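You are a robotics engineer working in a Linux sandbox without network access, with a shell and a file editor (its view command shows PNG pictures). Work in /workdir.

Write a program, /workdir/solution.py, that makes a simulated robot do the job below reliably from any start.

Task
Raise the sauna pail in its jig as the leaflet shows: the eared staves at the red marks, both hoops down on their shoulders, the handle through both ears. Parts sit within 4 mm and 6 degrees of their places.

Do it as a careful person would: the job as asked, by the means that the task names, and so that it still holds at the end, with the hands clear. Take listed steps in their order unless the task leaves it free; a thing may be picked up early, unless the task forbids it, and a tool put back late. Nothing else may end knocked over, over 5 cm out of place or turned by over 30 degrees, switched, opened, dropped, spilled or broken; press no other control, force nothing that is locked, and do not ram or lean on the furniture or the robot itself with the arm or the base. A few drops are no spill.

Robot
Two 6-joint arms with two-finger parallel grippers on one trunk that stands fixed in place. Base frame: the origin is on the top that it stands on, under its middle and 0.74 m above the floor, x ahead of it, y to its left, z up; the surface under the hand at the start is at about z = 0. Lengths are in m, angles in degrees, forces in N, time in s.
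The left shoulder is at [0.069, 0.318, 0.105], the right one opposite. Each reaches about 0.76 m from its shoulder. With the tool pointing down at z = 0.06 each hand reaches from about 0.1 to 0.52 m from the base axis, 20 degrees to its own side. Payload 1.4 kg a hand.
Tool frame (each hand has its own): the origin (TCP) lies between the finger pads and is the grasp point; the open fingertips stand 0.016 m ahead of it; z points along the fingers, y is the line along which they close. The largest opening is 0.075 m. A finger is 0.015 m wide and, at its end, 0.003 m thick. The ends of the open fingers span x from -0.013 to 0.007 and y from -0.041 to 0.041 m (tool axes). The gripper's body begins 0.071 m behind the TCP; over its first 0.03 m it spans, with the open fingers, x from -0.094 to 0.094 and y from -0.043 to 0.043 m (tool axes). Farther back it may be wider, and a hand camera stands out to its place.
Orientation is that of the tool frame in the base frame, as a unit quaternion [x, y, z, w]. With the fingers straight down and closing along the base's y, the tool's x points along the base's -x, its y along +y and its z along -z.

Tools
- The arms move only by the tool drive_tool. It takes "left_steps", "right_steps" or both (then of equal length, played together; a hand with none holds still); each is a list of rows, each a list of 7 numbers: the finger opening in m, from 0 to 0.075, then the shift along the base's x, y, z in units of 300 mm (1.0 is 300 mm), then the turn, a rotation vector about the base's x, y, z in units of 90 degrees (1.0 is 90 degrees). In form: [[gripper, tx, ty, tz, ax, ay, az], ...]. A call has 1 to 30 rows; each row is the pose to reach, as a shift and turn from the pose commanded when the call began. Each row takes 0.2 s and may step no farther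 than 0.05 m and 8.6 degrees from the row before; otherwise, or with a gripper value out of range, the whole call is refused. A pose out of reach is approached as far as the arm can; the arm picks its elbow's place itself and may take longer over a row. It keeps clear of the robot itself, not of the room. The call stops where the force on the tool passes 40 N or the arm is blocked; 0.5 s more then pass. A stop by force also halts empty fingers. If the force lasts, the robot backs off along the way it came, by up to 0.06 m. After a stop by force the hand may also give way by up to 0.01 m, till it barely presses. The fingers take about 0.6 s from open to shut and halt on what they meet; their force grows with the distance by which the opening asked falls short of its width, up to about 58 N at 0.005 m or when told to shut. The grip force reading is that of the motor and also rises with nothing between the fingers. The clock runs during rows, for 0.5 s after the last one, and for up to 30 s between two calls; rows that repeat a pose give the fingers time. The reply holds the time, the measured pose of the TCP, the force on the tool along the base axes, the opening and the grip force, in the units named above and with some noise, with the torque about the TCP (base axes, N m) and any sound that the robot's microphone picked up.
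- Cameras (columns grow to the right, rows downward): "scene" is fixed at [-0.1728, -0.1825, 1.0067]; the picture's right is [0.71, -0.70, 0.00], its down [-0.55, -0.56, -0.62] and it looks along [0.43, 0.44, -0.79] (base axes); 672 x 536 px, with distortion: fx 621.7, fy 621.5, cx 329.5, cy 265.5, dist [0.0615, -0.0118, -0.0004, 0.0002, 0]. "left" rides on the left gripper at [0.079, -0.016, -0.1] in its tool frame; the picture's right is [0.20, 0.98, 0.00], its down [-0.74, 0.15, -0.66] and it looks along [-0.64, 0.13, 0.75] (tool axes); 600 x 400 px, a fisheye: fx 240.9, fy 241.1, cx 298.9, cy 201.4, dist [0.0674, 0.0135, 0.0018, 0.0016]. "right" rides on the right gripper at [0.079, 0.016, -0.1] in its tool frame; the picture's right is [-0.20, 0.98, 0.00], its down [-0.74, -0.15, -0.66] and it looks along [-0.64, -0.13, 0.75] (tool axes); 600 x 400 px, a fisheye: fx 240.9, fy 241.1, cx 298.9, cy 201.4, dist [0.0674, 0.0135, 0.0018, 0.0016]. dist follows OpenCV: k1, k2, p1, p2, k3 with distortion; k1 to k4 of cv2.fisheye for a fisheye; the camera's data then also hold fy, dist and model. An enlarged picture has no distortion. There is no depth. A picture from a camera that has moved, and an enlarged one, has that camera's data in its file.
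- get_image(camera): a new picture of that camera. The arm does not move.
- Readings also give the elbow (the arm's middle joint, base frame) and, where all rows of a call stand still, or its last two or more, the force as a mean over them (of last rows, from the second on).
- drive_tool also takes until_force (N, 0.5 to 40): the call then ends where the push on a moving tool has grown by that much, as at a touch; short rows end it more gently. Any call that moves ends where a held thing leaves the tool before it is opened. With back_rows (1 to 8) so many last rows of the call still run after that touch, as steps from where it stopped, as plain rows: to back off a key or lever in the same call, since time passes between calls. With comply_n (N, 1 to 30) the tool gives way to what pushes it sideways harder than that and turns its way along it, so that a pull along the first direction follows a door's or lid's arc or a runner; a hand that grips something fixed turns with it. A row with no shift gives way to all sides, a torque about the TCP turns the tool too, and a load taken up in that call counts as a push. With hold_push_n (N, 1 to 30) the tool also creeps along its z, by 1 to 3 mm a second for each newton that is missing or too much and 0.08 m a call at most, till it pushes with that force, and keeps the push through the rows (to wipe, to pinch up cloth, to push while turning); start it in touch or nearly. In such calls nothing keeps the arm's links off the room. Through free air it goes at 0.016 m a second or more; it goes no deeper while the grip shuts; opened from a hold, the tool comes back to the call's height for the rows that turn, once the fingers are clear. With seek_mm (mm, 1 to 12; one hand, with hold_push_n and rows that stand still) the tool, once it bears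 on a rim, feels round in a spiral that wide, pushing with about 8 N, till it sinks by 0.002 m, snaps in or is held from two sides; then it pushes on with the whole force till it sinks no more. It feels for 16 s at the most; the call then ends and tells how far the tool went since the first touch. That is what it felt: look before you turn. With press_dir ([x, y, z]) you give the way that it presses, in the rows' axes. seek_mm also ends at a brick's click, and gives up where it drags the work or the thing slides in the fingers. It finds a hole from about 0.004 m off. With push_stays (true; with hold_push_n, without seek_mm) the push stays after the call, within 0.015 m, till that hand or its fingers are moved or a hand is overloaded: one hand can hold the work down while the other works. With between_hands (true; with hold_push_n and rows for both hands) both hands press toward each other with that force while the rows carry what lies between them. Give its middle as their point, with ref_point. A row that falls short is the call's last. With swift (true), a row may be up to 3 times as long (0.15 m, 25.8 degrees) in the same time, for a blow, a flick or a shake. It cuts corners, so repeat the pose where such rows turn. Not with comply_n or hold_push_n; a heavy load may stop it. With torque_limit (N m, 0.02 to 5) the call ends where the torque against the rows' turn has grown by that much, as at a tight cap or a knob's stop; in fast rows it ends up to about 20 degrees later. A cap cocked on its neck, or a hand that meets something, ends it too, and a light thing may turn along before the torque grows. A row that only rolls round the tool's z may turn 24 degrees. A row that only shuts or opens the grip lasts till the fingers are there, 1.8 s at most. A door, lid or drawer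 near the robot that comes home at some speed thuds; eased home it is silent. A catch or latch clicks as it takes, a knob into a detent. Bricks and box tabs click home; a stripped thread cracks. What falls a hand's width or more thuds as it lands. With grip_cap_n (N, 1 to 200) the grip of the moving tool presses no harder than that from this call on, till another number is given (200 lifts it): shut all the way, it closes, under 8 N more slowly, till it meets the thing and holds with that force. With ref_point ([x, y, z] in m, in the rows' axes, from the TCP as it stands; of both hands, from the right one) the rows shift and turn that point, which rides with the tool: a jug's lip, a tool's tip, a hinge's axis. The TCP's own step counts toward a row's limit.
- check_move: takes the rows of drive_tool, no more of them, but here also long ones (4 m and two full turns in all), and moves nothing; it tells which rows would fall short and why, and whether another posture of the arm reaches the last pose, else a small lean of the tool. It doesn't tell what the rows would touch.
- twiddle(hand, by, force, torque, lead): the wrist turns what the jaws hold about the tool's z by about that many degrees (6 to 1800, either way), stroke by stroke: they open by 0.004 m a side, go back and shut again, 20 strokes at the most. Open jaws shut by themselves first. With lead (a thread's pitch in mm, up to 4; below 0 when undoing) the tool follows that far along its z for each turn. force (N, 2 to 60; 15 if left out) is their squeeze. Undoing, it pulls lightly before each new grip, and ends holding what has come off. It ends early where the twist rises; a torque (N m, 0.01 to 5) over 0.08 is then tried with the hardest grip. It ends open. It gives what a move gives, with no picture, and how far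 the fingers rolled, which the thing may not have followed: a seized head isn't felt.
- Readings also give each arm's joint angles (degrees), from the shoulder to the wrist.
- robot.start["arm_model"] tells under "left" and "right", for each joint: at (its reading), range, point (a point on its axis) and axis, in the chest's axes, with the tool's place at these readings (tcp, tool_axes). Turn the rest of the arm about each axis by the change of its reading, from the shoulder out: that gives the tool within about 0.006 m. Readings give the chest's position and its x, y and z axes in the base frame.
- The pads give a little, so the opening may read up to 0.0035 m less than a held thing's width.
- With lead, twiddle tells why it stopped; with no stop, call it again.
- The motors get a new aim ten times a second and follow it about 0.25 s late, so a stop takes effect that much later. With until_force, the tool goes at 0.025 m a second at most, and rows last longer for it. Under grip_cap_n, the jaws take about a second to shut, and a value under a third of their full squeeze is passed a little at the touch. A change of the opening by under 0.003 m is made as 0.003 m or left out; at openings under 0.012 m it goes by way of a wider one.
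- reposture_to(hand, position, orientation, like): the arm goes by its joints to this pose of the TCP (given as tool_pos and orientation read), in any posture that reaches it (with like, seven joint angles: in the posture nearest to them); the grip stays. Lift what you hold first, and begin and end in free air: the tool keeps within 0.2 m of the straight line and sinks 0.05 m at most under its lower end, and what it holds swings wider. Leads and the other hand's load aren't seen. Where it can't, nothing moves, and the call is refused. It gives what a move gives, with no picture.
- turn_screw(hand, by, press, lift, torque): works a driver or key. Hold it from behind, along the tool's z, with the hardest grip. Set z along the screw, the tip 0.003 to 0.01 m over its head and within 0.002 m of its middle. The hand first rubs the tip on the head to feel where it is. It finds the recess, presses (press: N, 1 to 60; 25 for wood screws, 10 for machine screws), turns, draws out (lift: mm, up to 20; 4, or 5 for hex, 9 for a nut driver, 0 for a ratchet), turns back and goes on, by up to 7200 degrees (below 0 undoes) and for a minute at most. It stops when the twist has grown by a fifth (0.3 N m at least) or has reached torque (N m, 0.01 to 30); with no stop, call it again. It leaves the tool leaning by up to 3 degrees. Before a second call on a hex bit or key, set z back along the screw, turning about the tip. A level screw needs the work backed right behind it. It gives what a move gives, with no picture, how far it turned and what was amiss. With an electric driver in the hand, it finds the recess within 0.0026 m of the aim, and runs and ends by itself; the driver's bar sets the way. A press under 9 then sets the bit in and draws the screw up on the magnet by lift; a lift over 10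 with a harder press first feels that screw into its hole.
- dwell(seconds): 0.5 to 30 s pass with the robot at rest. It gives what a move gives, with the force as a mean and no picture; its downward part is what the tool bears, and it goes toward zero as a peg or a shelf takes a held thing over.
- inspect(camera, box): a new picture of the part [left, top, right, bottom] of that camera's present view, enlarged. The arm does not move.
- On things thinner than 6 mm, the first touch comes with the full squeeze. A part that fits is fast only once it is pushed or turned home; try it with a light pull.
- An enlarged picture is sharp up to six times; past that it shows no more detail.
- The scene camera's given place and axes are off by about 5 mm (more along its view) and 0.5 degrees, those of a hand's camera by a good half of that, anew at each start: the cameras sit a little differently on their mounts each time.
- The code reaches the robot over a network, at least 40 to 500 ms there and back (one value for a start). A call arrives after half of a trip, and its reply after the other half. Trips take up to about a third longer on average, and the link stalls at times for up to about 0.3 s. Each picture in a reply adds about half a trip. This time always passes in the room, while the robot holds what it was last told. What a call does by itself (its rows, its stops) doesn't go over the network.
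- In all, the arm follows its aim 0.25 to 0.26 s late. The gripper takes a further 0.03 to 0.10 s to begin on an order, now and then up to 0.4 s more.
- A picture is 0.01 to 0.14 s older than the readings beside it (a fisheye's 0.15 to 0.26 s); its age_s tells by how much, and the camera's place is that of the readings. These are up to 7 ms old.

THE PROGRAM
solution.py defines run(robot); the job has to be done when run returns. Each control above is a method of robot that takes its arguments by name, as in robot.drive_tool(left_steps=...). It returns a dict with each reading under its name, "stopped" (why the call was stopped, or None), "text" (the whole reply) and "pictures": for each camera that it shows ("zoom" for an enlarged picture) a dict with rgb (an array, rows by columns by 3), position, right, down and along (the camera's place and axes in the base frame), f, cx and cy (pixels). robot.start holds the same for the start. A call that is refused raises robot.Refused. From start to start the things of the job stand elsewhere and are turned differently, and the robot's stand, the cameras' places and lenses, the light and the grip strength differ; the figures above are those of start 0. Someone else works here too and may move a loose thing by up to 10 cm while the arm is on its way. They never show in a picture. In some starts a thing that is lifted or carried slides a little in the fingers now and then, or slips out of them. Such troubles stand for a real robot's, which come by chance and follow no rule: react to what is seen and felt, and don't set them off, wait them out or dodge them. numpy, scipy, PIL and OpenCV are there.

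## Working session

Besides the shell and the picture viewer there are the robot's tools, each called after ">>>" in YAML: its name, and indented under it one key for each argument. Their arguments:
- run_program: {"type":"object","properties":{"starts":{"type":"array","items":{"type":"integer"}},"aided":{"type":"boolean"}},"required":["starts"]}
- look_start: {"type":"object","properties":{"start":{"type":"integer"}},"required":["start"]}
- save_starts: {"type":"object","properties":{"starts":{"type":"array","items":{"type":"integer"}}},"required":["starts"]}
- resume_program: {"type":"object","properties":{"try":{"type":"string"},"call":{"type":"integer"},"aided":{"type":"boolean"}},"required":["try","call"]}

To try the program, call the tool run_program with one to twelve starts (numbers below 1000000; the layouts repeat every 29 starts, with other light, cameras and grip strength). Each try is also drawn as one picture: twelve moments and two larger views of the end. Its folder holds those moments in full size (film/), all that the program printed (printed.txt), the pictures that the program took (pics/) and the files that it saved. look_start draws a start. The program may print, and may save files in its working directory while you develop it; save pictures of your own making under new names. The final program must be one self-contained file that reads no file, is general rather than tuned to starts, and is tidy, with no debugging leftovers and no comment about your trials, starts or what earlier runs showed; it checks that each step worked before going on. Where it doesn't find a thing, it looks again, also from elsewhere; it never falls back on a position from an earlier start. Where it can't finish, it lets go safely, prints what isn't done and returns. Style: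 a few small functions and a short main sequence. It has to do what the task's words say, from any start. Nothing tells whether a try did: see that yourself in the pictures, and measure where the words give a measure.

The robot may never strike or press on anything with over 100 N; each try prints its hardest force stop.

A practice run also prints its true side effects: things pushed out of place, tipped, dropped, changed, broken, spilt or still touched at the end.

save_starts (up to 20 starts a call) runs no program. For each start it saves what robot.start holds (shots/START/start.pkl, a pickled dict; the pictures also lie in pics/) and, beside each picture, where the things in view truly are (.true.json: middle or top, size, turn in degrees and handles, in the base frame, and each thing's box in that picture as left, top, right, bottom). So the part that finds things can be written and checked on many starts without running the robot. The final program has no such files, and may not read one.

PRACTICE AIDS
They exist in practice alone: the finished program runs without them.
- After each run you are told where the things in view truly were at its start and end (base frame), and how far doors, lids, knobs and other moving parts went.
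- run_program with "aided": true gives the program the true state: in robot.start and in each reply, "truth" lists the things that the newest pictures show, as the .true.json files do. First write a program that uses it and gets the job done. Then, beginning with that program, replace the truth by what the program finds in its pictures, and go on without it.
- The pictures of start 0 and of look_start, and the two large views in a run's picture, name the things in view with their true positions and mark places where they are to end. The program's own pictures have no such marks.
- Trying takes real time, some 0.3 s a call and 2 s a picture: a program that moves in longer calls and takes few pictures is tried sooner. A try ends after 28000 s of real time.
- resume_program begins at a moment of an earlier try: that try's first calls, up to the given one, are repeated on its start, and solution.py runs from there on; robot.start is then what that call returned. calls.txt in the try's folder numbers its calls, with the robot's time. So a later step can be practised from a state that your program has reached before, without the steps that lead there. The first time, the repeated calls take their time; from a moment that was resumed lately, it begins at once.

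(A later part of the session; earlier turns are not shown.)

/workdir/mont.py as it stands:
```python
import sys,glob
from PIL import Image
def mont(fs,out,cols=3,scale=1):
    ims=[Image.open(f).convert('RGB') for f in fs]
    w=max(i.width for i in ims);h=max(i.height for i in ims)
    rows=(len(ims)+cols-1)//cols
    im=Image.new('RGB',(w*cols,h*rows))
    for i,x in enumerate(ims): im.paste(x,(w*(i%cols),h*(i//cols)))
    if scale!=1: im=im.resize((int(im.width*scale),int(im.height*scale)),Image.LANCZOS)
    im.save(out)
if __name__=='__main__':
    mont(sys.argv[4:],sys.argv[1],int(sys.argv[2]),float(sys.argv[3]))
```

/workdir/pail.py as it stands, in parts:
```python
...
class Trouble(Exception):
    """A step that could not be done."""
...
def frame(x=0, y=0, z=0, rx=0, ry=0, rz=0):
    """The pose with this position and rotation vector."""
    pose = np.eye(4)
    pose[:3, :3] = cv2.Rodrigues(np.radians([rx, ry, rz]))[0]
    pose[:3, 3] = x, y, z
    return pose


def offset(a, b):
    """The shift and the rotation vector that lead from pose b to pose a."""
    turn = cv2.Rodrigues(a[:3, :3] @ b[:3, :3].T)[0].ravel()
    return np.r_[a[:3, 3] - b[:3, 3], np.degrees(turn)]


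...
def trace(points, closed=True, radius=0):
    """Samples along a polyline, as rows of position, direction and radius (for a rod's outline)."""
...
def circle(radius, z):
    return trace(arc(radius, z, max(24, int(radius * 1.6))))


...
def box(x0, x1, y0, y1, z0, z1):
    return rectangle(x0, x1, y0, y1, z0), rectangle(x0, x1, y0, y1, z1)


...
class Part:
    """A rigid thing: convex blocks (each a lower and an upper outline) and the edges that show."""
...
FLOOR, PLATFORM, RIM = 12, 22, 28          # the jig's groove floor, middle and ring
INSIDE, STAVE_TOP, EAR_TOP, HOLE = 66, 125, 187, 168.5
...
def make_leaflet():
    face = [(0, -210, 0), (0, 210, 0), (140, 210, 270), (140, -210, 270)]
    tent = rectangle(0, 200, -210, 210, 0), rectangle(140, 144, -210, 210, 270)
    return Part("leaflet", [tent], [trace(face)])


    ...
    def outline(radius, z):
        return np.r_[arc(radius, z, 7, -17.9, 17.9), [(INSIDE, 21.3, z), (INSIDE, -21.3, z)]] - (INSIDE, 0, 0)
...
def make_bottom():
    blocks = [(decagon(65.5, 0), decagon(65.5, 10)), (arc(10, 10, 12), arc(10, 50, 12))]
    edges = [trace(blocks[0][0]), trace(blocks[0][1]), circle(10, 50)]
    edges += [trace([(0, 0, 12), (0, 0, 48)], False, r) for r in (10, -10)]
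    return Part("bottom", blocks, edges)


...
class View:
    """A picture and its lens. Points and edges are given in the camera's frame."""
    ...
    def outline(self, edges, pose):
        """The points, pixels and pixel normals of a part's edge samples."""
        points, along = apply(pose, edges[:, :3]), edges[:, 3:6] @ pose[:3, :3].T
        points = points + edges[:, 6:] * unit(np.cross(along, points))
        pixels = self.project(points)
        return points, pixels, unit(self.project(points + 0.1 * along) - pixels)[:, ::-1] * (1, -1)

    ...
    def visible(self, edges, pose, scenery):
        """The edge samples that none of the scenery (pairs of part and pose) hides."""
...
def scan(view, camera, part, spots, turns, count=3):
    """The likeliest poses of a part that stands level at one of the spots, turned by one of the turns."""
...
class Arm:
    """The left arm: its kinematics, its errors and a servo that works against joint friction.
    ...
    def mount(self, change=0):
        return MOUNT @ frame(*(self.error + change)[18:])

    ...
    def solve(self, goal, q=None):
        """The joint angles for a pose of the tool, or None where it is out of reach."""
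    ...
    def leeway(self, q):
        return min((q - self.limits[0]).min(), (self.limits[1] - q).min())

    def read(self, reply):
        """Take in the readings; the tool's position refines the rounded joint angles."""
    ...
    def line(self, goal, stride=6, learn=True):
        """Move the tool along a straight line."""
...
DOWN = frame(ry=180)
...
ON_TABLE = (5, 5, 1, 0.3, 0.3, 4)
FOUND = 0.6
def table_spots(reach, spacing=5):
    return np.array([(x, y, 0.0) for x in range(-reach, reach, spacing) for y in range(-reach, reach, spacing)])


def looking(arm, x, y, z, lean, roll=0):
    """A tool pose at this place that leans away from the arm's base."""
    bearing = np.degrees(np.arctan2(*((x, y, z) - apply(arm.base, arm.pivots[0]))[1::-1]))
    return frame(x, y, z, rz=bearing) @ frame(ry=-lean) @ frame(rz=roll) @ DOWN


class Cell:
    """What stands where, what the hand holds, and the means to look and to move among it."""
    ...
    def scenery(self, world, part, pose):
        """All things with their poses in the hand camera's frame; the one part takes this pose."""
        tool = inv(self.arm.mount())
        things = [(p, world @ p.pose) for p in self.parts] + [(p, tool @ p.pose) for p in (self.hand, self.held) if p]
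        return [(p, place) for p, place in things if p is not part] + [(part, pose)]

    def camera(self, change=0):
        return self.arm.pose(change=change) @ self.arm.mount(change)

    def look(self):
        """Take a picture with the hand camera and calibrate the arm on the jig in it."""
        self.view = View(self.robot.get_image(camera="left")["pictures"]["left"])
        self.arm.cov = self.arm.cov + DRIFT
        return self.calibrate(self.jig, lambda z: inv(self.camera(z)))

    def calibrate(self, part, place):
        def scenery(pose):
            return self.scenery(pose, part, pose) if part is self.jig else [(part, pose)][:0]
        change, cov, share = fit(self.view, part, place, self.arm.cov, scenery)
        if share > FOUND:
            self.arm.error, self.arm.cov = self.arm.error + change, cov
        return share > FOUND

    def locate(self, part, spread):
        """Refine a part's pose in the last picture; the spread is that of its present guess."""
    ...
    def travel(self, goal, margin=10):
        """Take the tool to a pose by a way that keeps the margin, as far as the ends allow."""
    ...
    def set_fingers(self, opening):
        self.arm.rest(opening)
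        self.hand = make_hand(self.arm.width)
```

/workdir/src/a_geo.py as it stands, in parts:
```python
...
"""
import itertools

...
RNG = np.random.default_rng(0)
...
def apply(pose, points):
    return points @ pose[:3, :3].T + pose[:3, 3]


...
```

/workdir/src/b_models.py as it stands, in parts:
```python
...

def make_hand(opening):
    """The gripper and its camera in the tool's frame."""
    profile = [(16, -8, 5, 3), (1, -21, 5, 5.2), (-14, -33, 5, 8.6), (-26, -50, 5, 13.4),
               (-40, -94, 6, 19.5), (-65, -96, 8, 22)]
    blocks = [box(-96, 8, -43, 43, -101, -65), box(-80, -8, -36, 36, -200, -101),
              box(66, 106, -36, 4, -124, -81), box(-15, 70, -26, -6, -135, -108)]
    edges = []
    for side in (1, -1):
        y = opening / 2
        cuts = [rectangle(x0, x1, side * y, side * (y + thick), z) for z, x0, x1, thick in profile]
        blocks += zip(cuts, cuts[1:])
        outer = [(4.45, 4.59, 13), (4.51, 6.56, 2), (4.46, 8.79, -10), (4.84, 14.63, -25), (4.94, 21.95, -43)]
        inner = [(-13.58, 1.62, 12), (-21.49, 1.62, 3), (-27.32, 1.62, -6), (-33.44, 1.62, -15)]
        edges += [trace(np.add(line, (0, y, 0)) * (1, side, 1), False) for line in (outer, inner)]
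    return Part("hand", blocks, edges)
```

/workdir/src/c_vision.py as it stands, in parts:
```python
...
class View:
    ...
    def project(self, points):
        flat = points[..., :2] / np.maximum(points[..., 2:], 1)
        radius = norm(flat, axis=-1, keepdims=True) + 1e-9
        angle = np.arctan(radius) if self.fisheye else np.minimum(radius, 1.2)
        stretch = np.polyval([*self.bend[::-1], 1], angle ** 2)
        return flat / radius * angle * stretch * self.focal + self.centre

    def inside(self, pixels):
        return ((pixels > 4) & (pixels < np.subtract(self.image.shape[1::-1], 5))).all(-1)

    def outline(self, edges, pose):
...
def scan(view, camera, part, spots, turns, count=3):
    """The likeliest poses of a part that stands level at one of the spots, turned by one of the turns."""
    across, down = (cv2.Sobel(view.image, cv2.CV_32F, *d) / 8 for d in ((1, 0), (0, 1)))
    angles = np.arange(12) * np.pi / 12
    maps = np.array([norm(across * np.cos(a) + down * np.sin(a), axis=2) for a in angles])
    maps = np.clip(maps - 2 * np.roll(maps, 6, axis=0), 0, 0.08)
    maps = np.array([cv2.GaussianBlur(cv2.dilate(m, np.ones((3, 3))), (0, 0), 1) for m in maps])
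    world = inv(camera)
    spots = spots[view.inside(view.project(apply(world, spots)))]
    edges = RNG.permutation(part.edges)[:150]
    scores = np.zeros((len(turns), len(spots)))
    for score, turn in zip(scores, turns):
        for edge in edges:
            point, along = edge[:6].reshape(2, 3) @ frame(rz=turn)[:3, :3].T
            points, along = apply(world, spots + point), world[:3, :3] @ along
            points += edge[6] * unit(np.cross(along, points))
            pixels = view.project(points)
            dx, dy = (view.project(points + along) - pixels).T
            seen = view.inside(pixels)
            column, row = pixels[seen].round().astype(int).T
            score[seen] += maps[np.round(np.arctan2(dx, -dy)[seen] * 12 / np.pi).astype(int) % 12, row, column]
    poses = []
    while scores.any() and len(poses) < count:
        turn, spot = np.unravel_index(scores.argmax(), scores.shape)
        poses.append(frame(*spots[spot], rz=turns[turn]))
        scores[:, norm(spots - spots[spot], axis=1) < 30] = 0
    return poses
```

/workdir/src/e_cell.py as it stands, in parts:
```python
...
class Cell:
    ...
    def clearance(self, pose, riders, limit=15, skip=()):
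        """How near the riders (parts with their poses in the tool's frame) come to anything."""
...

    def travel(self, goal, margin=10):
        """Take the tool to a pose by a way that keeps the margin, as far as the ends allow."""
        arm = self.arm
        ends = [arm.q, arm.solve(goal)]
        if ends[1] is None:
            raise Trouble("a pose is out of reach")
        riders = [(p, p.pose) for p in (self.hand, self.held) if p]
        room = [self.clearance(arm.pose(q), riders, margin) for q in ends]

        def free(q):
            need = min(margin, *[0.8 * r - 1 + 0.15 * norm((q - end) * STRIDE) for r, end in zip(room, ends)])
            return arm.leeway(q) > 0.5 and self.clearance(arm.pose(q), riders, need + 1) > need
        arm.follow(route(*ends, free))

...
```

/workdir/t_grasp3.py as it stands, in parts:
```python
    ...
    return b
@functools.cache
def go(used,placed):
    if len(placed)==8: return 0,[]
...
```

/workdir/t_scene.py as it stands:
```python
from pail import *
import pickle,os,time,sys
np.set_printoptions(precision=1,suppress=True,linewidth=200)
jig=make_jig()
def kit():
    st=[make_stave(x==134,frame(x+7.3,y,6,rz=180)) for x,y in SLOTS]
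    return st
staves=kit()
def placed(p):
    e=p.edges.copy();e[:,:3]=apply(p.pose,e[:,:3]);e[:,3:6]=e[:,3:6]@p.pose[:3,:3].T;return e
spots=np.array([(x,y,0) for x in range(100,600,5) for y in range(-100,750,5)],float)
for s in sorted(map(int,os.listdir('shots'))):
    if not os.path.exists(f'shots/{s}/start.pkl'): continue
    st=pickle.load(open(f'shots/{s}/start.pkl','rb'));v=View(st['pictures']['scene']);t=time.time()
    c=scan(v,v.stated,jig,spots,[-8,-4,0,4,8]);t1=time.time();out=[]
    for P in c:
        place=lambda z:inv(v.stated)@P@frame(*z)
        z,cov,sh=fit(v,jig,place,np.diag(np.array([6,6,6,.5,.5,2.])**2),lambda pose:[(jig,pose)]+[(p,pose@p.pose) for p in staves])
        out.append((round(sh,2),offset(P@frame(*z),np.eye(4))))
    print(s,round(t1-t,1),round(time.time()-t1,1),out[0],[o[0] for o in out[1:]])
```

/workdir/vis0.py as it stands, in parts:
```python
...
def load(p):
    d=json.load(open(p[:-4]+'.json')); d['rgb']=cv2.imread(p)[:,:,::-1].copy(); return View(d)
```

```bash
cd /workdir; cat > src/f_find.py <<'EOF'

# ---------------------------------------------------------------- finding things

def search(view, camera, part, spots, turns, others=()):
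    """The best fit of a level part in a picture: the share of its edges found, and its pose."""
    world, best = inv(camera), (0, part.pose)
    for guess in scan(view, camera, part, spots, turns):
        change, _, share = fit(view, part, lambda z: world @ guess @ frame(*z), np.diag(np.square(ON_TABLE)),
                               lambda pose: [(part, pose)] + [(p, world @ p.pose) for p in others if p is not part])
        best = max(best, (share, guess @ frame(*change)), key=lambda entry: entry[0])
    return best


def scene_view(cell):
    return View(cell.robot.get_image(camera="scene")["pictures"]["scene"])


def find_station(cell):
    """Find the jig and the leaflet in the scene picture, then calibrate the arm on the jig."""
    arm = cell.arm
    spots = table_spots(550) + arm.pivots[0] * (1, 1, 0)
    view = scene_view(cell)
    share, pose = search(view, view.stated, cell.jig, spots[spots[:, 0] > 100], range(-8, 9, 4))
    if share < FOUND:
        raise Trouble("the jig was not found")
    arm.base = inv(pose)
    leaflet = make_leaflet()
    share, leaflet.pose = search(view, arm.base @ view.stated, leaflet, table_spots(350) + (500, 0, 0), range(-12, 13, 3))
    cell.parts += [leaflet, Part("shoulder", [box(-65, 65, -65, 65, -60, 130)], pose=arm.base @ frame(*arm.pivots[0]))]
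    cell.look()
    cell.calibrate(cell.hand, lambda z: inv(arm.mount(z)))
    seen = 0
    for y, roll in ((60, 0), (0, 70), (-60, -70)):
        cell.travel(looking(arm, -30, y, 270, 30, roll), 30)
        seen += cell.look()
        cell.calibrate(cell.hand, lambda z: inv(arm.mount(z)))
    if seen < 2:
        raise Trouble("the hand camera does not find the jig")


def find(cell, part, turns, height=0):
    """Find a loose part with the hand camera, from one side of the jig after the other."""
    spots = table_spots(550, 4) + (0, 0, height)
    spots = spots[(abs(spots[:, 1]) > 230) | (spots[:, 0] > 180) | (spots[:, 0] < -120)]
    for x, y in ((0, 260), (0, -260), (120, 300), (-100, 300), (100, -330), (-100, -300)):
        cell.travel(looking(cell.arm, x, y, 260, 35), 25)
        cell.look()
        share, pose = search(cell.view, cell.camera(), part, spots, turns, cell.parts)
        if share > FOUND + 0.1:
            part.pose = pose
            if part not in cell.parts:
                cell.parts.append(part)
            return
    raise Trouble(f"the {part.name} was not found")

EOF
cat > src/g_job.py <<'EOF'

# ---------------------------------------------------------------- the job

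IN_RACK = (1, 1.5, 0.5, 0.3, 0.3, 2)
IN_HAND = (1, 1.5, 1.5, 1.5, 1, 1.5)
# For each stave: its slot, its place round the jig, and the grasp (side, tilt, shift, height).
STAVES = [(4, 90, -1, 38, 4, 145), (9, 270, 1, 45, 8, 145),
          (0, 126, -1, 40, -7, 122), (6, 234, 1, 42, -9, 123), (5, 198, -1, -5, 0, 113), (2, 162, -1, 25, -5, 123),
          (1, 54, -1, 0, -8, 119), (3, 18, -1, 15, 0, 113), (7, 306, 1, 0, 0, 119), (8, 342, 1, 25, -5, 123)]


def raised(pose, height):
    return frame(z=height) @ pose


def pick(cell, part, grasp, thickness, spread, back=25, lift=27):
    """Grasp a part, given the tool's pose in the part's frame, and lift it."""
    arm = cell.arm
    cell.set_fingers(thickness + 16)
    cell.travel(raised(part.pose, back) @ grasp)
    for height in (back, 0):
        cell.look()
        if not cell.locate(part, spread):
            raise Trouble(f"the {part.name} is not where it was")
        arm.line(raised(part.pose, height) @ grasp)
        if height:
            arm.line(part.pose @ grasp)
    arm.settle(part.pose @ grasp, tolerance=1.2)
    cell.look()
    cell.set_fingers(0)
    if abs(arm.width - thickness) > 4:
        raise Trouble(f"the {part.name} is not in the fingers")
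    cell.parts.remove(part)
    cell.held, part.pose = part, inv(arm.pose()) @ part.pose
    cell.look()
    cell.locate(part, IN_HAND)
    arm.line(raised(arm.pose(), lift))


def carried(cell):
    """Look at the held part again; its pose in the jig's frame."""
    cell.look()
    if not cell.locate(cell.held, IN_HAND):
        raise Trouble(f"the {cell.held.name} has slipped")
    return cell.arm.pose() @ cell.held.pose


def let_go(cell, opening):
    part = cell.held
    part.pose, cell.held = cell.arm.pose() @ part.pose, None
    cell.parts.append(part)
    cell.set_fingers(opening)


def place_bottom(cell):
    arm, bottom = cell.arm, make_bottom()
    find(cell, bottom, range(0, 36, 6))
    x, y, _ = bottom.pose[:3, 3]
    grasp = inv(bottom.pose) @ looking(arm, x, y, 38, 25)
    pick(cell, bottom, grasp, 20, ON_TABLE, 45, 40)
    seats = [frame(z=PLATFORM, rz=turn) for turn in range(-180, 180, 36)]
    seat = max(seats, key=lambda s: np.trace((s @ grasp)[:3, :3].T @ DOWN[:3, :3]))
    cell.travel(raised(seat, 25) @ inv(bottom.pose))
    for height in (6, 1):
        carried(cell)
        arm.line(raised(seat, height) @ inv(bottom.pose))
        arm.settle(raised(seat, height), bottom.pose, (1, 1, 0.6, 0.7, 0.7, 0.8), 0.45)
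    carried(cell)
    let_go(cell, 36)
    arm.line(raised(arm.pose(), 45))
    cell.look()
    cell.locate(bottom, ON_TABLE)
    print("bottom", offset(bottom.pose, seat))


def place_stave(cell, slot, angle, side, tilt, shift, height):
    arm, stave = cell.arm, cell.staves[slot]
    grasp = frame(3.8, shift * side, height, rz=90 * side) @ DOWN @ frame(ry=-tilt)
    seat = frame(rz=angle) @ frame(INSIDE + 0.2, 0, FLOOR)
    pick(cell, stave, grasp, 8, IN_RACK, 15 if height < STAVE_TOP else 25)
    carried(cell)
    cell.travel(seat @ frame(12, 0, 25, ry=3 if 90 < angle < 270 else 0) @ inv(stave.pose))
    for out, up in ((5, 22), (0.8, 21)):
        carried(cell)
        arm.settle(seat @ frame(out, 0, up), stave.pose, (1, 1, 0.5, 1.2, 1.2, 1), 0.7)
    print("over", offset(inv(seat) @ carried(cell), np.eye(4)))
    arm.line(raised(seat, -1) @ inv(stave.pose), 2, False)
    print("down", offset(inv(seat) @ carried(cell), np.eye(4)))
    let_go(cell, 20)
    arm.line(raised(arm.pose(), 22 if height < STAVE_TOP else 30))
    cell.look()
    cell.locate(stave, (1, 1, 1, 1, 1, 2))
    print("free", offset(inv(seat) @ stave.pose, np.eye(4)))


STEPS = [("finding the jig", find_station, ()), ("the bottom", place_bottom, ()),
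         *[(f"the stave at {plan[1]} degrees", place_stave, plan) for plan in STAVES]]

EOF
cat > src/z_dev.py <<'EOF'

# ================================================================ development harness
import os, pickle, time, traceback, json
np.set_printoptions(precision=2, suppress=True, linewidth=220)
CFG = json.load(open('/workdir/cfg.json'))
class Rec:
    def __init__(s, robot, n=0): s.r, s.start, s.Refused, s.n, s.truth, s.t = robot, robot.start, robot.Refused, n, None, 0
    def __getattr__(s, name):
        f = getattr(s.r, name)
        def g(**k):
            o = f(**k); s.n += 1
            if o.get('truth'): s.truth = o['truth']
            if 'reach' in o['text'] or o.get('stopped') or 'hear' in o['text'] or 'sound' in o['text']:
                print('   !!', s.n, o.get('stopped'), [l for l in o['text'].split('\n') if 'reach' in l or 'hear' in l or 'sound' in l])
            return o
        return g
REC = None; COUNT = [0]
_view_init = View.__init__
def view_init(s, p):
    _view_init(s, p); s.rgb = p['rgb']; s.n = REC.n; s.ov = None
View.__init__ = view_init
_fit = fit
def fit(view, part, place, cov, scenery):
    r = _fit(view, part, place, cov, scenery)
    pose = place(r[0]); e = view.visible(part.edges, pose, scenery(pose))
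    if CFG.get('verbose', 1): print(f'   [{view.n}] {part.name} {r[2]:.2f} n{len(e)}', r[0] if len(r[0]) < 7 else offset(inv(pose), inv(place(0 * r[0]))))
    if CFG.get('overlay', 1):
        if view.ov is None: view.ov = cv2.resize(view.rgb[:, :, ::-1], None, fx=2, fy=2, interpolation=cv2.INTER_CUBIC)
        if len(e):
            for p in view.outline(e, pose)[1]:
                cv2.circle(view.ov, tuple(np.round((p * 2 + .5) * 16).astype(int)), 11, (0, 0, 255) if r[2] < FOUND else (255, 255, 0) if part.name == 'jig' else (0, 255, 0), -1, cv2.LINE_AA, 4)
        os.makedirs('ov', exist_ok=True); cv2.imwrite(f'ov/{view.n:04d}.jpg', view.ov)
    if CFG.get('keep'):
        os.makedirs('fits', exist_ok=True); COUNT[0] += 1
        pickle.dump(dict(n=view.n, name=part.name, pose=pose, prior=place(0 * r[0]), share=r[2], scenery=[(p.name, m) for p, m in scenery(pose)], width=REC.cell.arm.width), open(f'fits/{COUNT[0]:04d}.pkl', 'wb'))
        if not os.path.exists(f'fits/v{view.n:04d}.png'): cv2.imwrite(f'fits/v{view.n:04d}.png', view.rgb[:, :, ::-1])
    return r
_settle = Arm.settle
def settle(s, *a, **k):
    n = REC.n; r = _settle(s, *a, **k)
    if CFG.get('verbose', 1): print(f'   settle {r:.2f} in {REC.n - n}')
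    return r
Arm.settle = settle
_route = route
def route(a, b, free):
    t = time.time(); r = _route(a, b, free)
    if CFG.get('verbose', 1): print(f'   route {len(r)} rows {time.time() - t:.1f}s')
    return r
def dump(cell):
    parts = {id(p): p for p in [*cell.parts, *cell.staves, cell.hand]}
    d = dict(cell.__dict__); d.pop('robot'); d.pop('view', None); a = dict(cell.arm.__dict__); a.pop('robot'); d['arm'] = a
    enc = lambda v: ('P', id(v)) if isinstance(v, Part) else [enc(x) for x in v] if isinstance(v, list) else v
    for v in d.values():
        if isinstance(v, Part): parts[id(v)] = v
    return {k: enc(v) for k, v in d.items()}, {k: dict(p.__dict__) for k, p in parts.items()}
def restore(d, parts, robot):
    P = {}
    for k, v in parts.items(): P[k] = Part.__new__(Part); P[k].__dict__.update(v)
    dec = lambda v: P[v[1]] if isinstance(v, tuple) and v[0] == 'P' else [dec(x) for x in v] if isinstance(v, list) else v
    cell = Cell.__new__(Cell); cell.__dict__.update({k: dec(v) for k, v in d.items()}); cell.robot = robot
    a = Arm.__new__(Arm); a.__dict__.update(d['arm']); a.robot = robot; cell.arm = a
    return cell
def run(robot):
    global REC
    REC = Rec(robot); first = 0
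    if CFG.get('resume'):
        first, REC.n, d, parts = pickle.load(open(CFG['resume'], 'rb')); cell = restore(d, parts, REC)
    else: cell = Cell(REC)
    REC.cell = cell; t0 = time.time()
    try:
        for k, (name, step, args) in enumerate(STEPS[:CFG.get('stop', 99)]):
            if k < first: continue
            pickle.dump((k, REC.n, *dump(cell)), open(f'ck{k:02d}.pkl', 'wb'))
            print(f'== {k} {name}: call {REC.n}, {time.time() - t0:.0f}s')
            step(cell, *args)
        pickle.dump((k + 1, REC.n, *dump(cell)), open(f'ck{k + 1:02d}.pkl', 'wb')); print(f'== end: call {REC.n}, {time.time() - t0:.0f}s')
    except Exception:
        print('call', REC.n); print(traceback.format_exc()[-900:])
EOF
cat > build.sh <<'EOF'
#!/bin/sh
cd /workdir; cat src/[a-y]_*.py > pail.py; cat pail.py src/z_dev.py > solution.py
[ -n "$1" ] && echo "$1" > cfg.json; python3 -m py_compile solution.py
EOF
./build.sh '{"stop":3,"keep":1}'
```

```text
(no output)
```

>>> run_program:
  starts: [10]

```text
start 10: the program ran to its end; ended at 54 s after 14 calls; force stops 0; side effects: none; picture: runs/009_start10/film.png
truly, at the start (base frame, m): pail bottom middle [0.575, 0.64, 0.025], turned -85.0 degrees; plain stave middle [0.226, 0.52, 0.069], turned -90.0 degrees; plain stave middle [0.278, 0.52, 0.069], turned -90.0 degrees; plain stave middle [0.33, 0.52, 0.069], turned -90.0 degrees; plain stave middle [0.382, 0.52, 0.069], turned -90.0 degrees; eared stave middle [0.434, 0.519, 0.1], turned -90.0 degrees; plain stave middle [0.226, 0.18, 0.069], turned -90.0 degrees; plain stave middle [0.278, 0.18, 0.069], turned -90.0 degrees; plain stave middle [0.33, 0.18, 0.069], turned -90.0 degrees; plain stave middle [0.382, 0.18, 0.069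], turned -90.0 degrees; eared stave middle [0.434, 0.18, 0.1], turned -90.0 degrees; broad hoop middle [0.265, 0.672, 0.011], turned -87.0 degrees; narrow hoop middle [0.231, 0.0, 0.007], turned -75.0 degrees; pail handle middle [0.44, 0.025, 0.027], turned -90.0 degrees; new leather middle [0.3, -0.365, 0.008], turned -90.0 degrees; new leather middle [0.25, -0.44, 0.008], turned -90.0 degrees
truly, at the end (base frame, m): pail bottom middle [0.575, 0.64, 0.025], turned -85.0 degrees; plain stave middle [0.226, 0.52, 0.069], turned -90.0 degrees; plain stave middle [0.278, 0.52, 0.069], turned -90.0 degrees; plain stave middle [0.33, 0.52, 0.069], turned -90.0 degrees; plain stave middle [0.382, 0.52, 0.069], turned -90.0 degrees; eared stave middle [0.434, 0.519, 0.1], turned -90.0 degrees; plain stave middle [0.226, 0.18, 0.069], turned -90.0 degrees; plain stave middle [0.278, 0.18, 0.069], turned -90.0 degrees; plain stave middle [0.33, 0.18, 0.069], turned -90.0 degrees; plain stave middle [0.382, 0.18, 0.069], turned -90.0 degrees; eared stave middle [0.434, 0.18, 0.1], turned -90.0 degrees; broad hoop middle [0.265, 0.672, 0.011], turned -87.0 degrees; narrow hoop middle [0.231, 0.0, 0.007], turned -75.0 degrees; pail handle middle [0.44, 0.025, 0.027], turned -90.0 degrees; new leather middle [0.3, -0.365, 0.008], turned -90.0 degrees; new leather middle [0.25, -0.44, 0.008], turned -90.0 degrees
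== 0 finding the jig: call 0, 0s
   [1] jig 0.72 n1353 [-1.23  1.05  0.15 -0.04  0.07 -0.08]
   [1] jig 0.49 n1353 [-14.48   0.8    0.26   0.04   0.06  -0.24]
   [1] jig 0.50 n1355 [13.31 -3.21  0.23 -0.1   0.04  4.28]
   [1] leaflet 1.00 n366 [-3.99  0.72  3.26 -0.06  1.18  0.01]
   [1] leaflet 0.63 n366 [-2.79 -4.77  1.42  0.14  1.22  0.02]
   [1] leaflet 0.56 n366 [ 3.15  6.63 -0.36 -0.25 -0.3  -1.21]
   [2] jig 0.76 n554 [ 9.03 -4.78 -2.61 -0.9  -2.01  2.93]
   [2] hand 0.94 n52 [ 0.13  0.46 -2.84  0.01 -0.01 -0.06]
   route 33 rows 1.3s
   [5] jig 0.90 n457 [-2.92 -0.26  0.29  0.5  -0.13  0.29]
   [5] hand 0.92 n52 [-0.04 -0.11  0.   -0.09  0.06  0.02]
   route 13 rows 0.0s
   [7] jig 0.78 n762 [ 0.   -0.57 -0.09  0.1  -0.04 -0.05]
   [7] hand 0.98 n52 [-0.02 -0.06  0.05  0.02 -0.01 -0.05]
   route 30 rows 0.1s
   [10] jig 0.77 n509 [-0.4   0.93 -1.06 -0.7   0.17 -0.16]
   [10] hand 0.98 n52 [ 0.03  0.02  0.03 -0.02  0.01  0.02]
== 1 the bottom: call 10, 50s
   route 40 rows 0.1s
   [13] jig 0.00 n0 [0. 0. 0. 0. 0. 0.]
   [13] bottom 0.83 n205 [-0.11  0.58  0.52  0.12 -0.33 -0.04]
   [13] bottom 0.00 n0 [0. 0. 0. 0. 0. 0.]
   [13] bottom 0.37 n73 [ 8.28 -8.36  0.64  0.02  0.01 -3.67]
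call 14
Traceback (most recent call last):
  File "solution.py", line 850, in run
    step(cell, *args)
    ~~~~^^^^^^^^^^^^^
  File "solution.py", line 737, in place_bottom
    pick(cell, bottom, grasp, 20, ON_TABLE, 45, 40)
    ~~~~^^^^^^^^^^^^^^^^^^^^^^^^^^^^^^^^^^^^^^^^^^^
  File "solution.py", line 697, in pick
    cell.travel(raised(part.pose, back) @ grasp)
    ~~~~~~~~~~~^^^^^^^^^^^^^^^^^^^^^^^^^^^^^^^^^
  File "solution.py", line 610, in travel
    raise Trouble("a pose is out of reach")
<run_path>.Trouble: a pose is out of reach
```

```bash
cd /workdir; cat > ov.sh <<'EOF'
#!/bin/bash
# usage: ov.sh run cols scale n1 n2 ...
r=$(ls -d /workdir/runs/$1*|head -1); c=$2; s=$3; shift 3; f=""
for n in "$@"; do f="$f $r/ov/$(printf %04d $((10#$n))).jpg"; done
python3 /workdir/mont.py /workdir/v/a.png $c $s $f
EOF
chmod +x ov.sh; ./ov.sh 009 2 0.6 5 7 10 13
```

```text
(no output)
```

View /workdir/v/a.png

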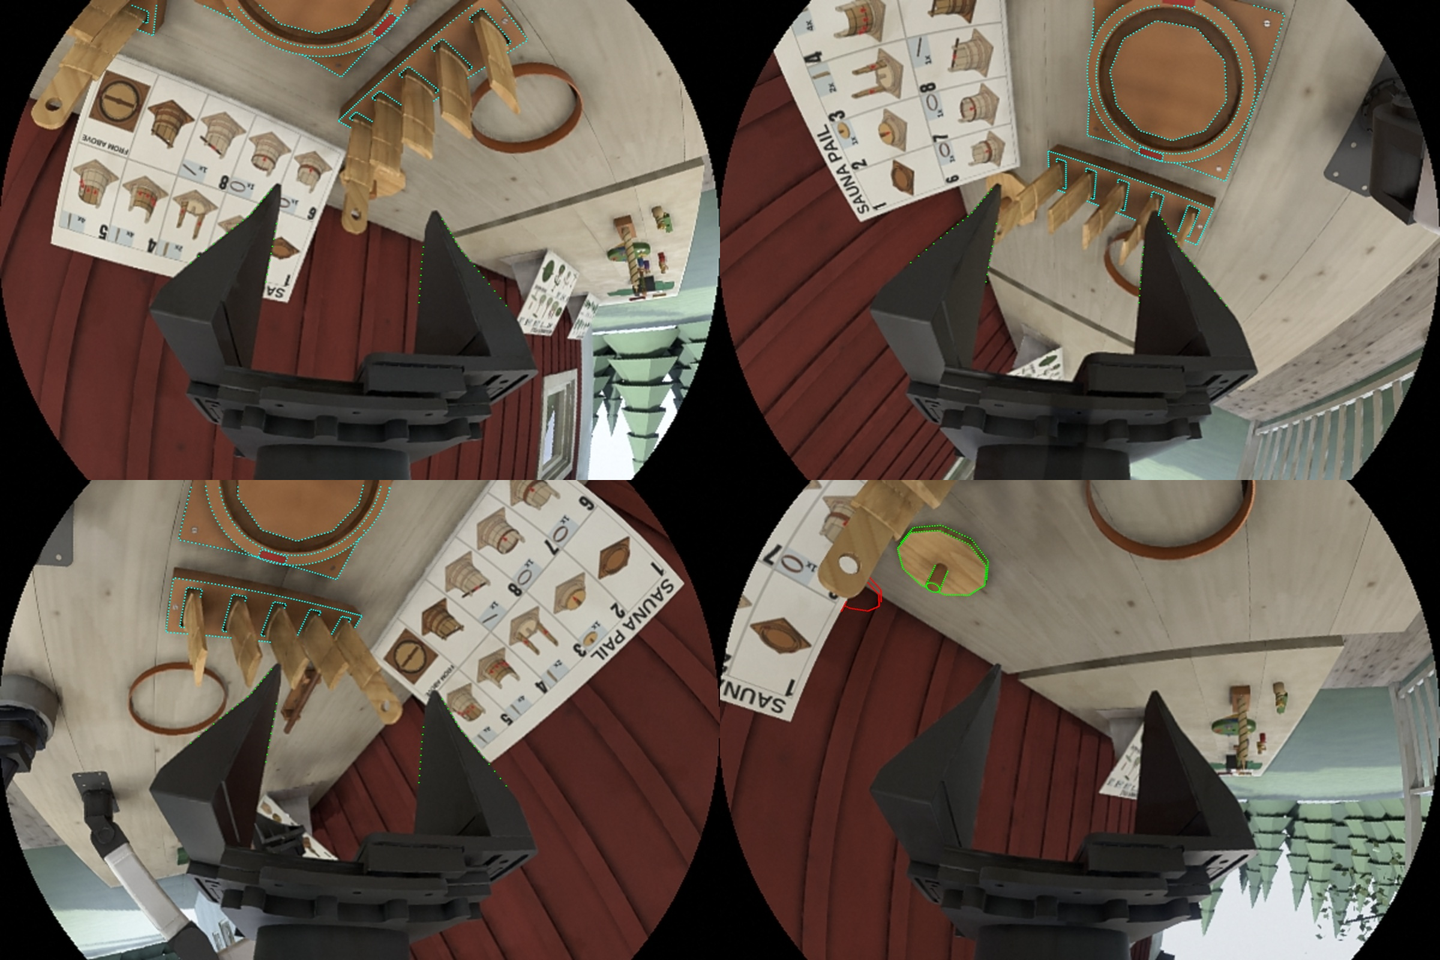

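```bash
cd /workdir; python3 - <<'EOF'
p='src/c_vision.py';s=open(p).read()
a=s.index('    world = inv(camera)\n    spots = spots[view')
s=s[:a]+'''    world = inv(camera)
    spots = spots[view.inside(view.project(apply(world, spots)))]
    spots, turns = np.tile(spots, (len(turns), 1)), np.repeat(turns, len(spots))
    scores = np.zeros(len(spots))
    for i, edge in enumerate(RNG.permutation(part.edges)[:150]):
        if i % 15 == 14:
            keep = np.argsort(-scores)[:max(2000, len(scores) // 3)]
            spots, turns, scores = spots[keep], turns[keep], scores[keep]
        spin = np.exp(1j * np.radians(turns))
        point, along = (np.c_[(spin * complex(x, y)).real, (spin * complex(x, y)).imag, 0 * turns + z]
                        for x, y, z in (edge[:3], edge[3:6]))
        _, pixels, normals = view.outline(np.c_[spots + point, along, 0 * turns + edge[6]], world)
        seen = view.inside(pixels)
        column, row = pixels[seen].round().astype(int).T
        scores[seen] += maps[np.round(np.arctan2(*normals[seen].T[::-1]) * 12 / np.pi).astype(int) % 12, row, column]
    poses = []
    while scores.any() and len(poses) < count:
        best = scores.argmax()
        poses.append(frame(*spots[best], rz=turns[best]))
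        scores[norm(spots - spots[best], axis=1) < 30] = 0
    return poses

'''
s=s.replace('''        return ((pixels > 4) & (pixels < np.subtract(self.image.shape[1::-1], 5))).all(-1)
''','''        framed = ((pixels > 4) & (pixels < np.subtract(self.image.shape[1::-1], 5))).all(-1)
        return framed & (norm(pixels - self.centre, axis=-1) < (285 if self.fisheye else np.inf))
''')
open(p,'w').write(s)
p='src/e_cell.py';s=open(p).read()
s=s.replace('''    def travel(self''','''    def room(self, poses, opening, skip=()):
        """How far these poses of the tool keep from things and from the joints' limits."""
        angles = [self.arm.solve(pose) for pose in poses]
        if any(q is None for q in angles):
            return -np.inf
        riders = [(make_hand(opening), np.eye(4))]
        return min(min(self.clearance(pose, riders, 12, skip), 2 * self.arm.leeway(q)) for pose, q in zip(poses, angles))

    def travel(self''')
open(p,'w').write(s)
p='src/b_models.py';s=open(p).read()
s=s.replace('def make_hand(','@functools.cache\ndef make_hand(')
open(p,'w').write(s)
p='src/a_geo.py';s=open(p).read()
s=s.replace('import itertools','import functools\nimport itertools')
open(p,'w').write(s)
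p='src/f_find.py';s=open(p).read()
s=s.replace('''    for y, roll in ((60, 0), (0, 70), (-60, -70)):
        cell.travel(looking(arm, -30, y, 270, 30, roll), 30)''','''    for x, y, roll in ((-70, 0, 0), (-30, -40, -80), (-30, 40, 80)):
        cell.travel(looking(arm, x, y, 250, 25, roll), 30)''')
s=s.replace('''    for x, y in ((0, 260), (0, -260), (120, 300), (-100, 300), (100, -330), (-100, -300)):
        cell.travel(looking(cell.arm, x, y, 260, 35), 25)''','''    for x, y, roll in ((0, 270, 10), (-30, -270, -20), (60, 250, -40), (-100, 250, 20), (40, -270, 20), (-80, -230, -40)):
        cell.travel(looking(cell.arm, x, y, 250, 28, roll), 25)''')
open(p,'w').write(s)
p='src/g_job.py';s=open(p).read()
s=s.replace('''    grasp = inv(bottom.pose) @ looking(arm, x, y, 38, 25)
''','''    tools = [looking(arm, x, y, 38, lean, roll) for lean in (10, 20, 30, 40) for roll in (0,)]
    grasp = inv(bottom.pose) @ max(tools, key=lambda t: cell.room([t, raised(t, 45)], 36, [bottom]))
''')
s=s.replace('''    seat = max(seats, key=lambda s: np.trace((s @ grasp)[:3, :3].T @ DOWN[:3, :3]))
''','''    seat = max(seats, key=lambda s: (s @ grasp)[0, 2])
''')
open(p,'w').write(s)
EOF
./build.sh; sed -i 's/^for s in sorted(map(int,os.listdir(.shots.))):/for s in sorted(map(int,os.listdir("shots")))[:26:3]:/' t_scene.py; python3 t_scene.py
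```

```text
0 1.3 0.6 (np.float64(0.84), array([308.7, 349. ,  -9.4,  -0.3,  -0.2,   0.2])) [np.float64(0.67), np.float64(0.38)]
5 1.2 0.5 (np.float64(0.8), array([307.6, 341.2,   1.8,  -0.1,  -0.3,  -0.4])) [np.float64(0.34), np.float64(0.8)]
8 1.3 0.6 (np.float64(0.8), array([302.7, 357.6,  -0.1,   0.2,  -0. ,   0.1])) [np.float64(0.34), np.float64(0.8)]
11 1.3 0.5 (np.float64(0.79), array([322.8, 346.7,  -2. ,  -0.2,  -0.5,  -0.4])) [np.float64(0.35), np.float64(0.39)]
15 1.2 0.6 (np.float64(0.68), array([301.1, 340.1,   2. ,  -0.3,  -0.1,   0.3])) [np.float64(0.44), np.float64(0.38)]
20 1.3 0.5 (np.float64(0.7), array([306.9, 344.4,  -9.2,  -0.2,   0.2,   0.1])) [np.float64(0.31), np.float64(0.28)]
23 1.4 0.5 (np.float64(0.73), array([294.6, 347.9,   5.4,  -0.1,   0.2,   0.2])) [np.float64(0.33), np.float64(0.47)]
26 1.3 0.5 (np.float64(0.73), array([297.9, 359.8,   4.8,   0.4,   0. ,   0.2])) [np.float64(0.36), np.float64(0.37)]
33 1.3 0.6 (np.float64(0.72), array([316.9, 340.1,   1. ,  -0.1,   0.1,  -0. ])) [np.float64(0.46), np.float64(0.35)]
```

>>> run_program:
  starts: [10]

```text
start 10: the program ran to its end; ended at 125 s after 73 calls; force stops 0; side effects: none; picture: runs/010_start10/film.png
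truly, at the start (base frame, m): pail bottom middle [0.575, 0.64, 0.025], turned -85.0 degrees; plain stave middle [0.226, 0.52, 0.069], turned -90.0 degrees; plain stave middle [0.278, 0.52, 0.069], turned -90.0 degrees; plain stave middle [0.33, 0.52, 0.069], turned -90.0 degrees; plain stave middle [0.382, 0.52, 0.069], turned -90.0 degrees; eared stave middle [0.434, 0.519, 0.1], turned -90.0 degrees; plain stave middle [0.226, 0.18, 0.069], turned -90.0 degrees; plain stave middle [0.278, 0.18, 0.069], turned -90.0 degrees; plain stave middle [0.33, 0.18, 0.069], turned -90.0 degrees; plain stave middle [0.382, 0.18, 0.069], turned -90.0 degrees; eared stave middle [0.434, 0.18, 0.1], turned -90.0 degrees; broad hoop middle [0.265, 0.672, 0.011], turned -87.0 degrees; narrow hoop middle [0.231, 0.0, 0.007], turned -75.0 degrees; pail handle middle [0.44, 0.025, 0.027], turned -90.0 degrees; new leather middle [0.3, -0.365, 0.008], turned -90.0 degrees; new leather middle [0.25, -0.44, 0.008], turned -90.0 degrees
truly, at the end (base frame, m): pail bottom middle [0.302, 0.35, 0.047], turned -126.0 degrees; plain stave middle [0.226, 0.52, 0.069], turned -90.0 degrees; plain stave middle [0.278, 0.52, 0.069], turned -90.0 degrees; plain stave middle [0.33, 0.52, 0.069], turned -90.0 degrees; plain stave middle [0.382, 0.52, 0.069], turned -90.0 degrees; eared stave middle [0.434, 0.519, 0.1], turned -90.0 degrees; plain stave middle [0.226, 0.18, 0.069], turned -90.0 degrees; plain stave middle [0.278, 0.18, 0.069], turned -90.0 degrees; plain stave middle [0.33, 0.18, 0.069], turned -90.0 degrees; plain stave middle [0.382, 0.18, 0.069], turned -90.0 degrees; eared stave middle [0.434, 0.18, 0.1], turned -90.0 degrees; broad hoop middle [0.265, 0.672, 0.011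], turned -87.0 degrees; narrow hoop middle [0.231, 0.0, 0.007], turned -75.0 degrees; pail handle middle [0.44, 0.025, 0.027], turned -90.0 degrees; new leather middle [0.3, -0.365, 0.008], turned -90.0 degrees; new leather middle [0.25, -0.44, 0.008], turned -90.0 degrees
 -0.39  0.19]
   [5] hand 0.94 n52 [-0.03 -0.09  0.06 -0.1   0.05  0.04]
   route 18 rows 0.0s
   [7] jig 0.81 n619 [-0.1   0.19 -0.77 -0.34  0.19  0.01]
   [7] hand 1.00 n52 [-0.01  0.01  0.14 -0.   -0.   -0.  ]
   route 34 rows 0.1s
   [10] jig 0.79 n689 [ 0.01 -0.64 -0.06 -0.01  0.01 -0.09]
   [10] hand 1.00 n52 [-0.04 -0.03  0.11 -0.    0.01 -0.01]
== 1 the bottom: call 10, 38s
   route 31 rows 0.0s
   [13] jig 0.00 n0 [0. 0. 0. 0. 0. 0.]
   [13] bottom 0.78 n209 [-1.09  1.84 -0.25  0.06 -0.31 -0.92]
   [13] bottom 0.22 n156 [ 4.28  0.78  0.28  0.07 -0.1   6.78]
   [13] bottom 0.20 n166 [ 5.98 12.6   0.18 -0.08 -0.01 -0.54]
   route 32 rows 1.0s
   [17] jig 0.00 n0 [0. 0. 0. 0. 0. 0.]
   [17] bottom 0.71 n156 [-1.32 -2.22  0.02  0.01 -0.05  0.35]
   [20] jig 0.00 n0 [0. 0. 0. 0. 0. 0.]
   [20] bottom 0.73 n184 [ 0.79 -0.29  1.05  0.12 -0.04 -0.14]
   settle 1.16 in 13
   [35] jig 0.00 n0 [0. 0. 0. 0. 0. 0.]
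   [37] jig 0.00 n0 [0. 0. 0. 0. 0. 0.]
   [37] bottom 0.74 n183 [-0.58 -0.8  -0.5  -0.06  0.17 -0.08]
   route 73 rows 1.0s
   [42] jig 0.90 n477 [-0.21 -0.02 -0.17  0.03 -0.01 -0.07]
   [42] bottom 0.67 n181 [-0.58 -0.54  0.37 -0.15  0.13  0.02]
   settle 0.30 in 9
   [53] jig 0.84 n567 [ 0.14 -0.05  0.14 -0.01 -0.05  0.01]
   [53] bottom 0.72 n181 [ 0.34  0.22 -0.17  0.18 -0.24 -0.07]
   settle 1.82 in 14
   [69] jig 0.85 n598 [ 0.19  0.12 -0.01  0.06 -0.06 -0.05]
   [69] bottom 0.81 n181 [ 0.29  0.05  0.06 -0.07 -0.24  0.1 ]
   [72] jig 0.90 n612 [-0.23 -0.03 -0.32 -0.03  0.08 -0.04]
   [72] bottom 0.75 n162 [-0.05  0.03  0.16 -0.14  0.07 -0.1 ]
bottom [ 2.09  0.51  2.49 -0.16 -0.11 -0.34]
== 2 the stave at 90 degrees: call 72, 183s
call 73
Traceback (most recent call last):
  File "solution.py", line 863, in run
    step(cell, *args)
    ~~~~^^^^^^^^^^^^^
  File "solution.py", line 770, in place_stave
    pick(cell, stave, grasp, 8, IN_RACK, 15 if height < STAVE_TOP else 25)
    ~~~~^^^^^^^^^^^^^^^^^^^^^^^^^^^^^^^^^^^^^^^^^^^^^^^^^^^^^^^^^^^^^^^^^^
  File "solution.py", line 709, in pick
    cell.travel(raised(part.pose, back) @ grasp)
    ~~~~~~~~~~~^^^^^^^^^^^^^^^^^^^^^^^^^^^^^^^^^
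  File "solution.py", line 629, in travel
    arm.follow(route(*ends, free))
               ~~~~~^^^^^^^^^^^^^
  File "solution.py", line 834, in route
    t = time.time(); r = _route(a, b, free)
                         ~~~~~~^^^^^^^^^^^^
  File "solution.py", line 529, in route
    raise Trouble("no free way was found")
<run_path>.Trouble: no free way was found
```

```bash
cd /workdir; python3 - <<'EOF'
import cv2,numpy as np
r='runs/010_start10/'
a=[cv2.imread(r+f'ov/{n:04d}.jpg')[0:480,250:950] for n in (20,69)]
b=[cv2.resize(cv2.imread(r+f'fits/v{n:04d}.png'),None,fx=2,fy=2,interpolation=cv2.INTER_CUBIC)[0:480,250:950] for n in (20,69)]
cv2.imwrite('v/a.png',np.vstack([np.hstack(a),np.hstack(b)]))
EOF
```

```text
(no output)
```

View /workdir/v/a.png

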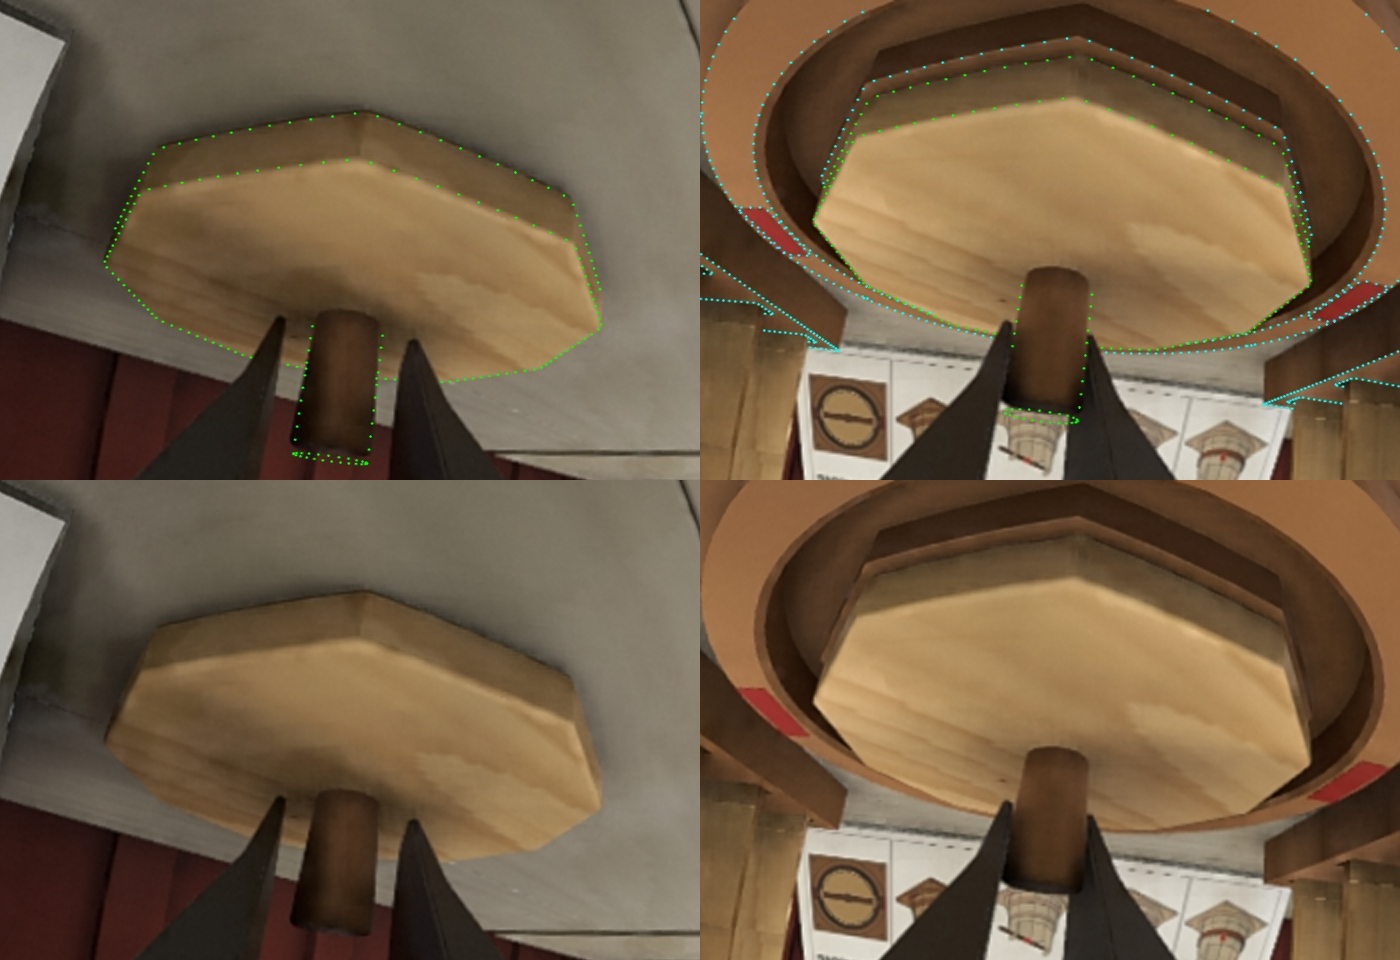

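```bash
cd /workdir; python3 - <<'EOF'
p='src/e_cell.py';s=open(p).read()
s=s.replace("0.8 * r - 1 + 0.15 * norm","min(0.6 * r, r - 1) + 0.06 * norm")
open(p,'w').write(s)
p='src/z_dev.py';s=open(p).read()
s=s.replace('''def dump(cell):''','''def zoom(cell, name, point, size=100):
    v = cell.view; C = cell.camera(); u = v.project(apply(inv(C), np.array([point], float)))[0]
    u = np.clip(u, size / 2, (600 - size / 2, 400 - size / 2))
    p = cell.robot.inspect(camera='left', box=[int(u[0] - size / 2), int(u[1] - size / 2), int(u[0] + size / 2), int(u[1] + size / 2)])['pictures']['zoom']
    z = View(p); rel = inv(v.stated) @ z.stated; rel[:3, 3] = 0
    os.makedirs('zoom', exist_ok=True); cv2.imwrite(f'zoom/{name}.png', p['rgb'][:, :, ::-1])
    pickle.dump((p, C @ rel, cell.arm.pose(), {q.name + str(i): q.pose for i, q in enumerate(cell.parts)}, cell.held and cell.held.pose), open(f'zoom/{name}.pkl', 'wb'))
if CFG.get('extra'): exec(open(CFG['extra']).read())
def dump(cell):''')
open(p,'w').write(s)
EOF
cat > x_metro.py <<'EOF'
def metro(cell):
    arm=cell.arm
    cell.set_fingers(75)
    cell.travel(looking(arm,20,0,90,25,0));cell.look()
    zoom(cell,'bot_near',(-66,0,27),90);zoom(cell,'bot_all',(0,0,30),260);zoom(cell,'bot_l',(-30,70,27),90);zoom(cell,'knob',(0,0,60),90)
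    cell.travel(looking(arm,0,50,150,0,80));cell.look()
    zoom(cell,'bot_top',(0,0,30),240);zoom(cell,'ring_top',(0,75,28),90);zoom(cell,'rack',(-22,170,28),120)
    cell.travel(looking(arm,30,-50,150,0,-60));cell.look()
    zoom(cell,'bot_top2',(0,0,30),240)
    place_stave(cell,*STAVES[0])
_carried=carried;NC=[0]
def carried(cell):
    P=_carried(cell);NC[0]+=1
    zoom(cell,f'foot{NC[0]}',apply(P,np.array([5,0,20.])),120)
    return P
STEPS[2:]=[('metro',metro,())]
EOF
./build.sh '{"keep":1,"resume":"/workdir/runs/010_start10/ck02.pkl","extra":"/workdir/x_metro.py"}'; tail -3 runs/010_start10/calls.txt; head -3 runs/010_start10/calls.txt
```

```text
71 122.6 s drive_tool
72 122.7 s get_image
73 124.7 s drive_tool
1 0.3 s get_image
2 5.4 s get_image
3 13.1 s drive_tool
```

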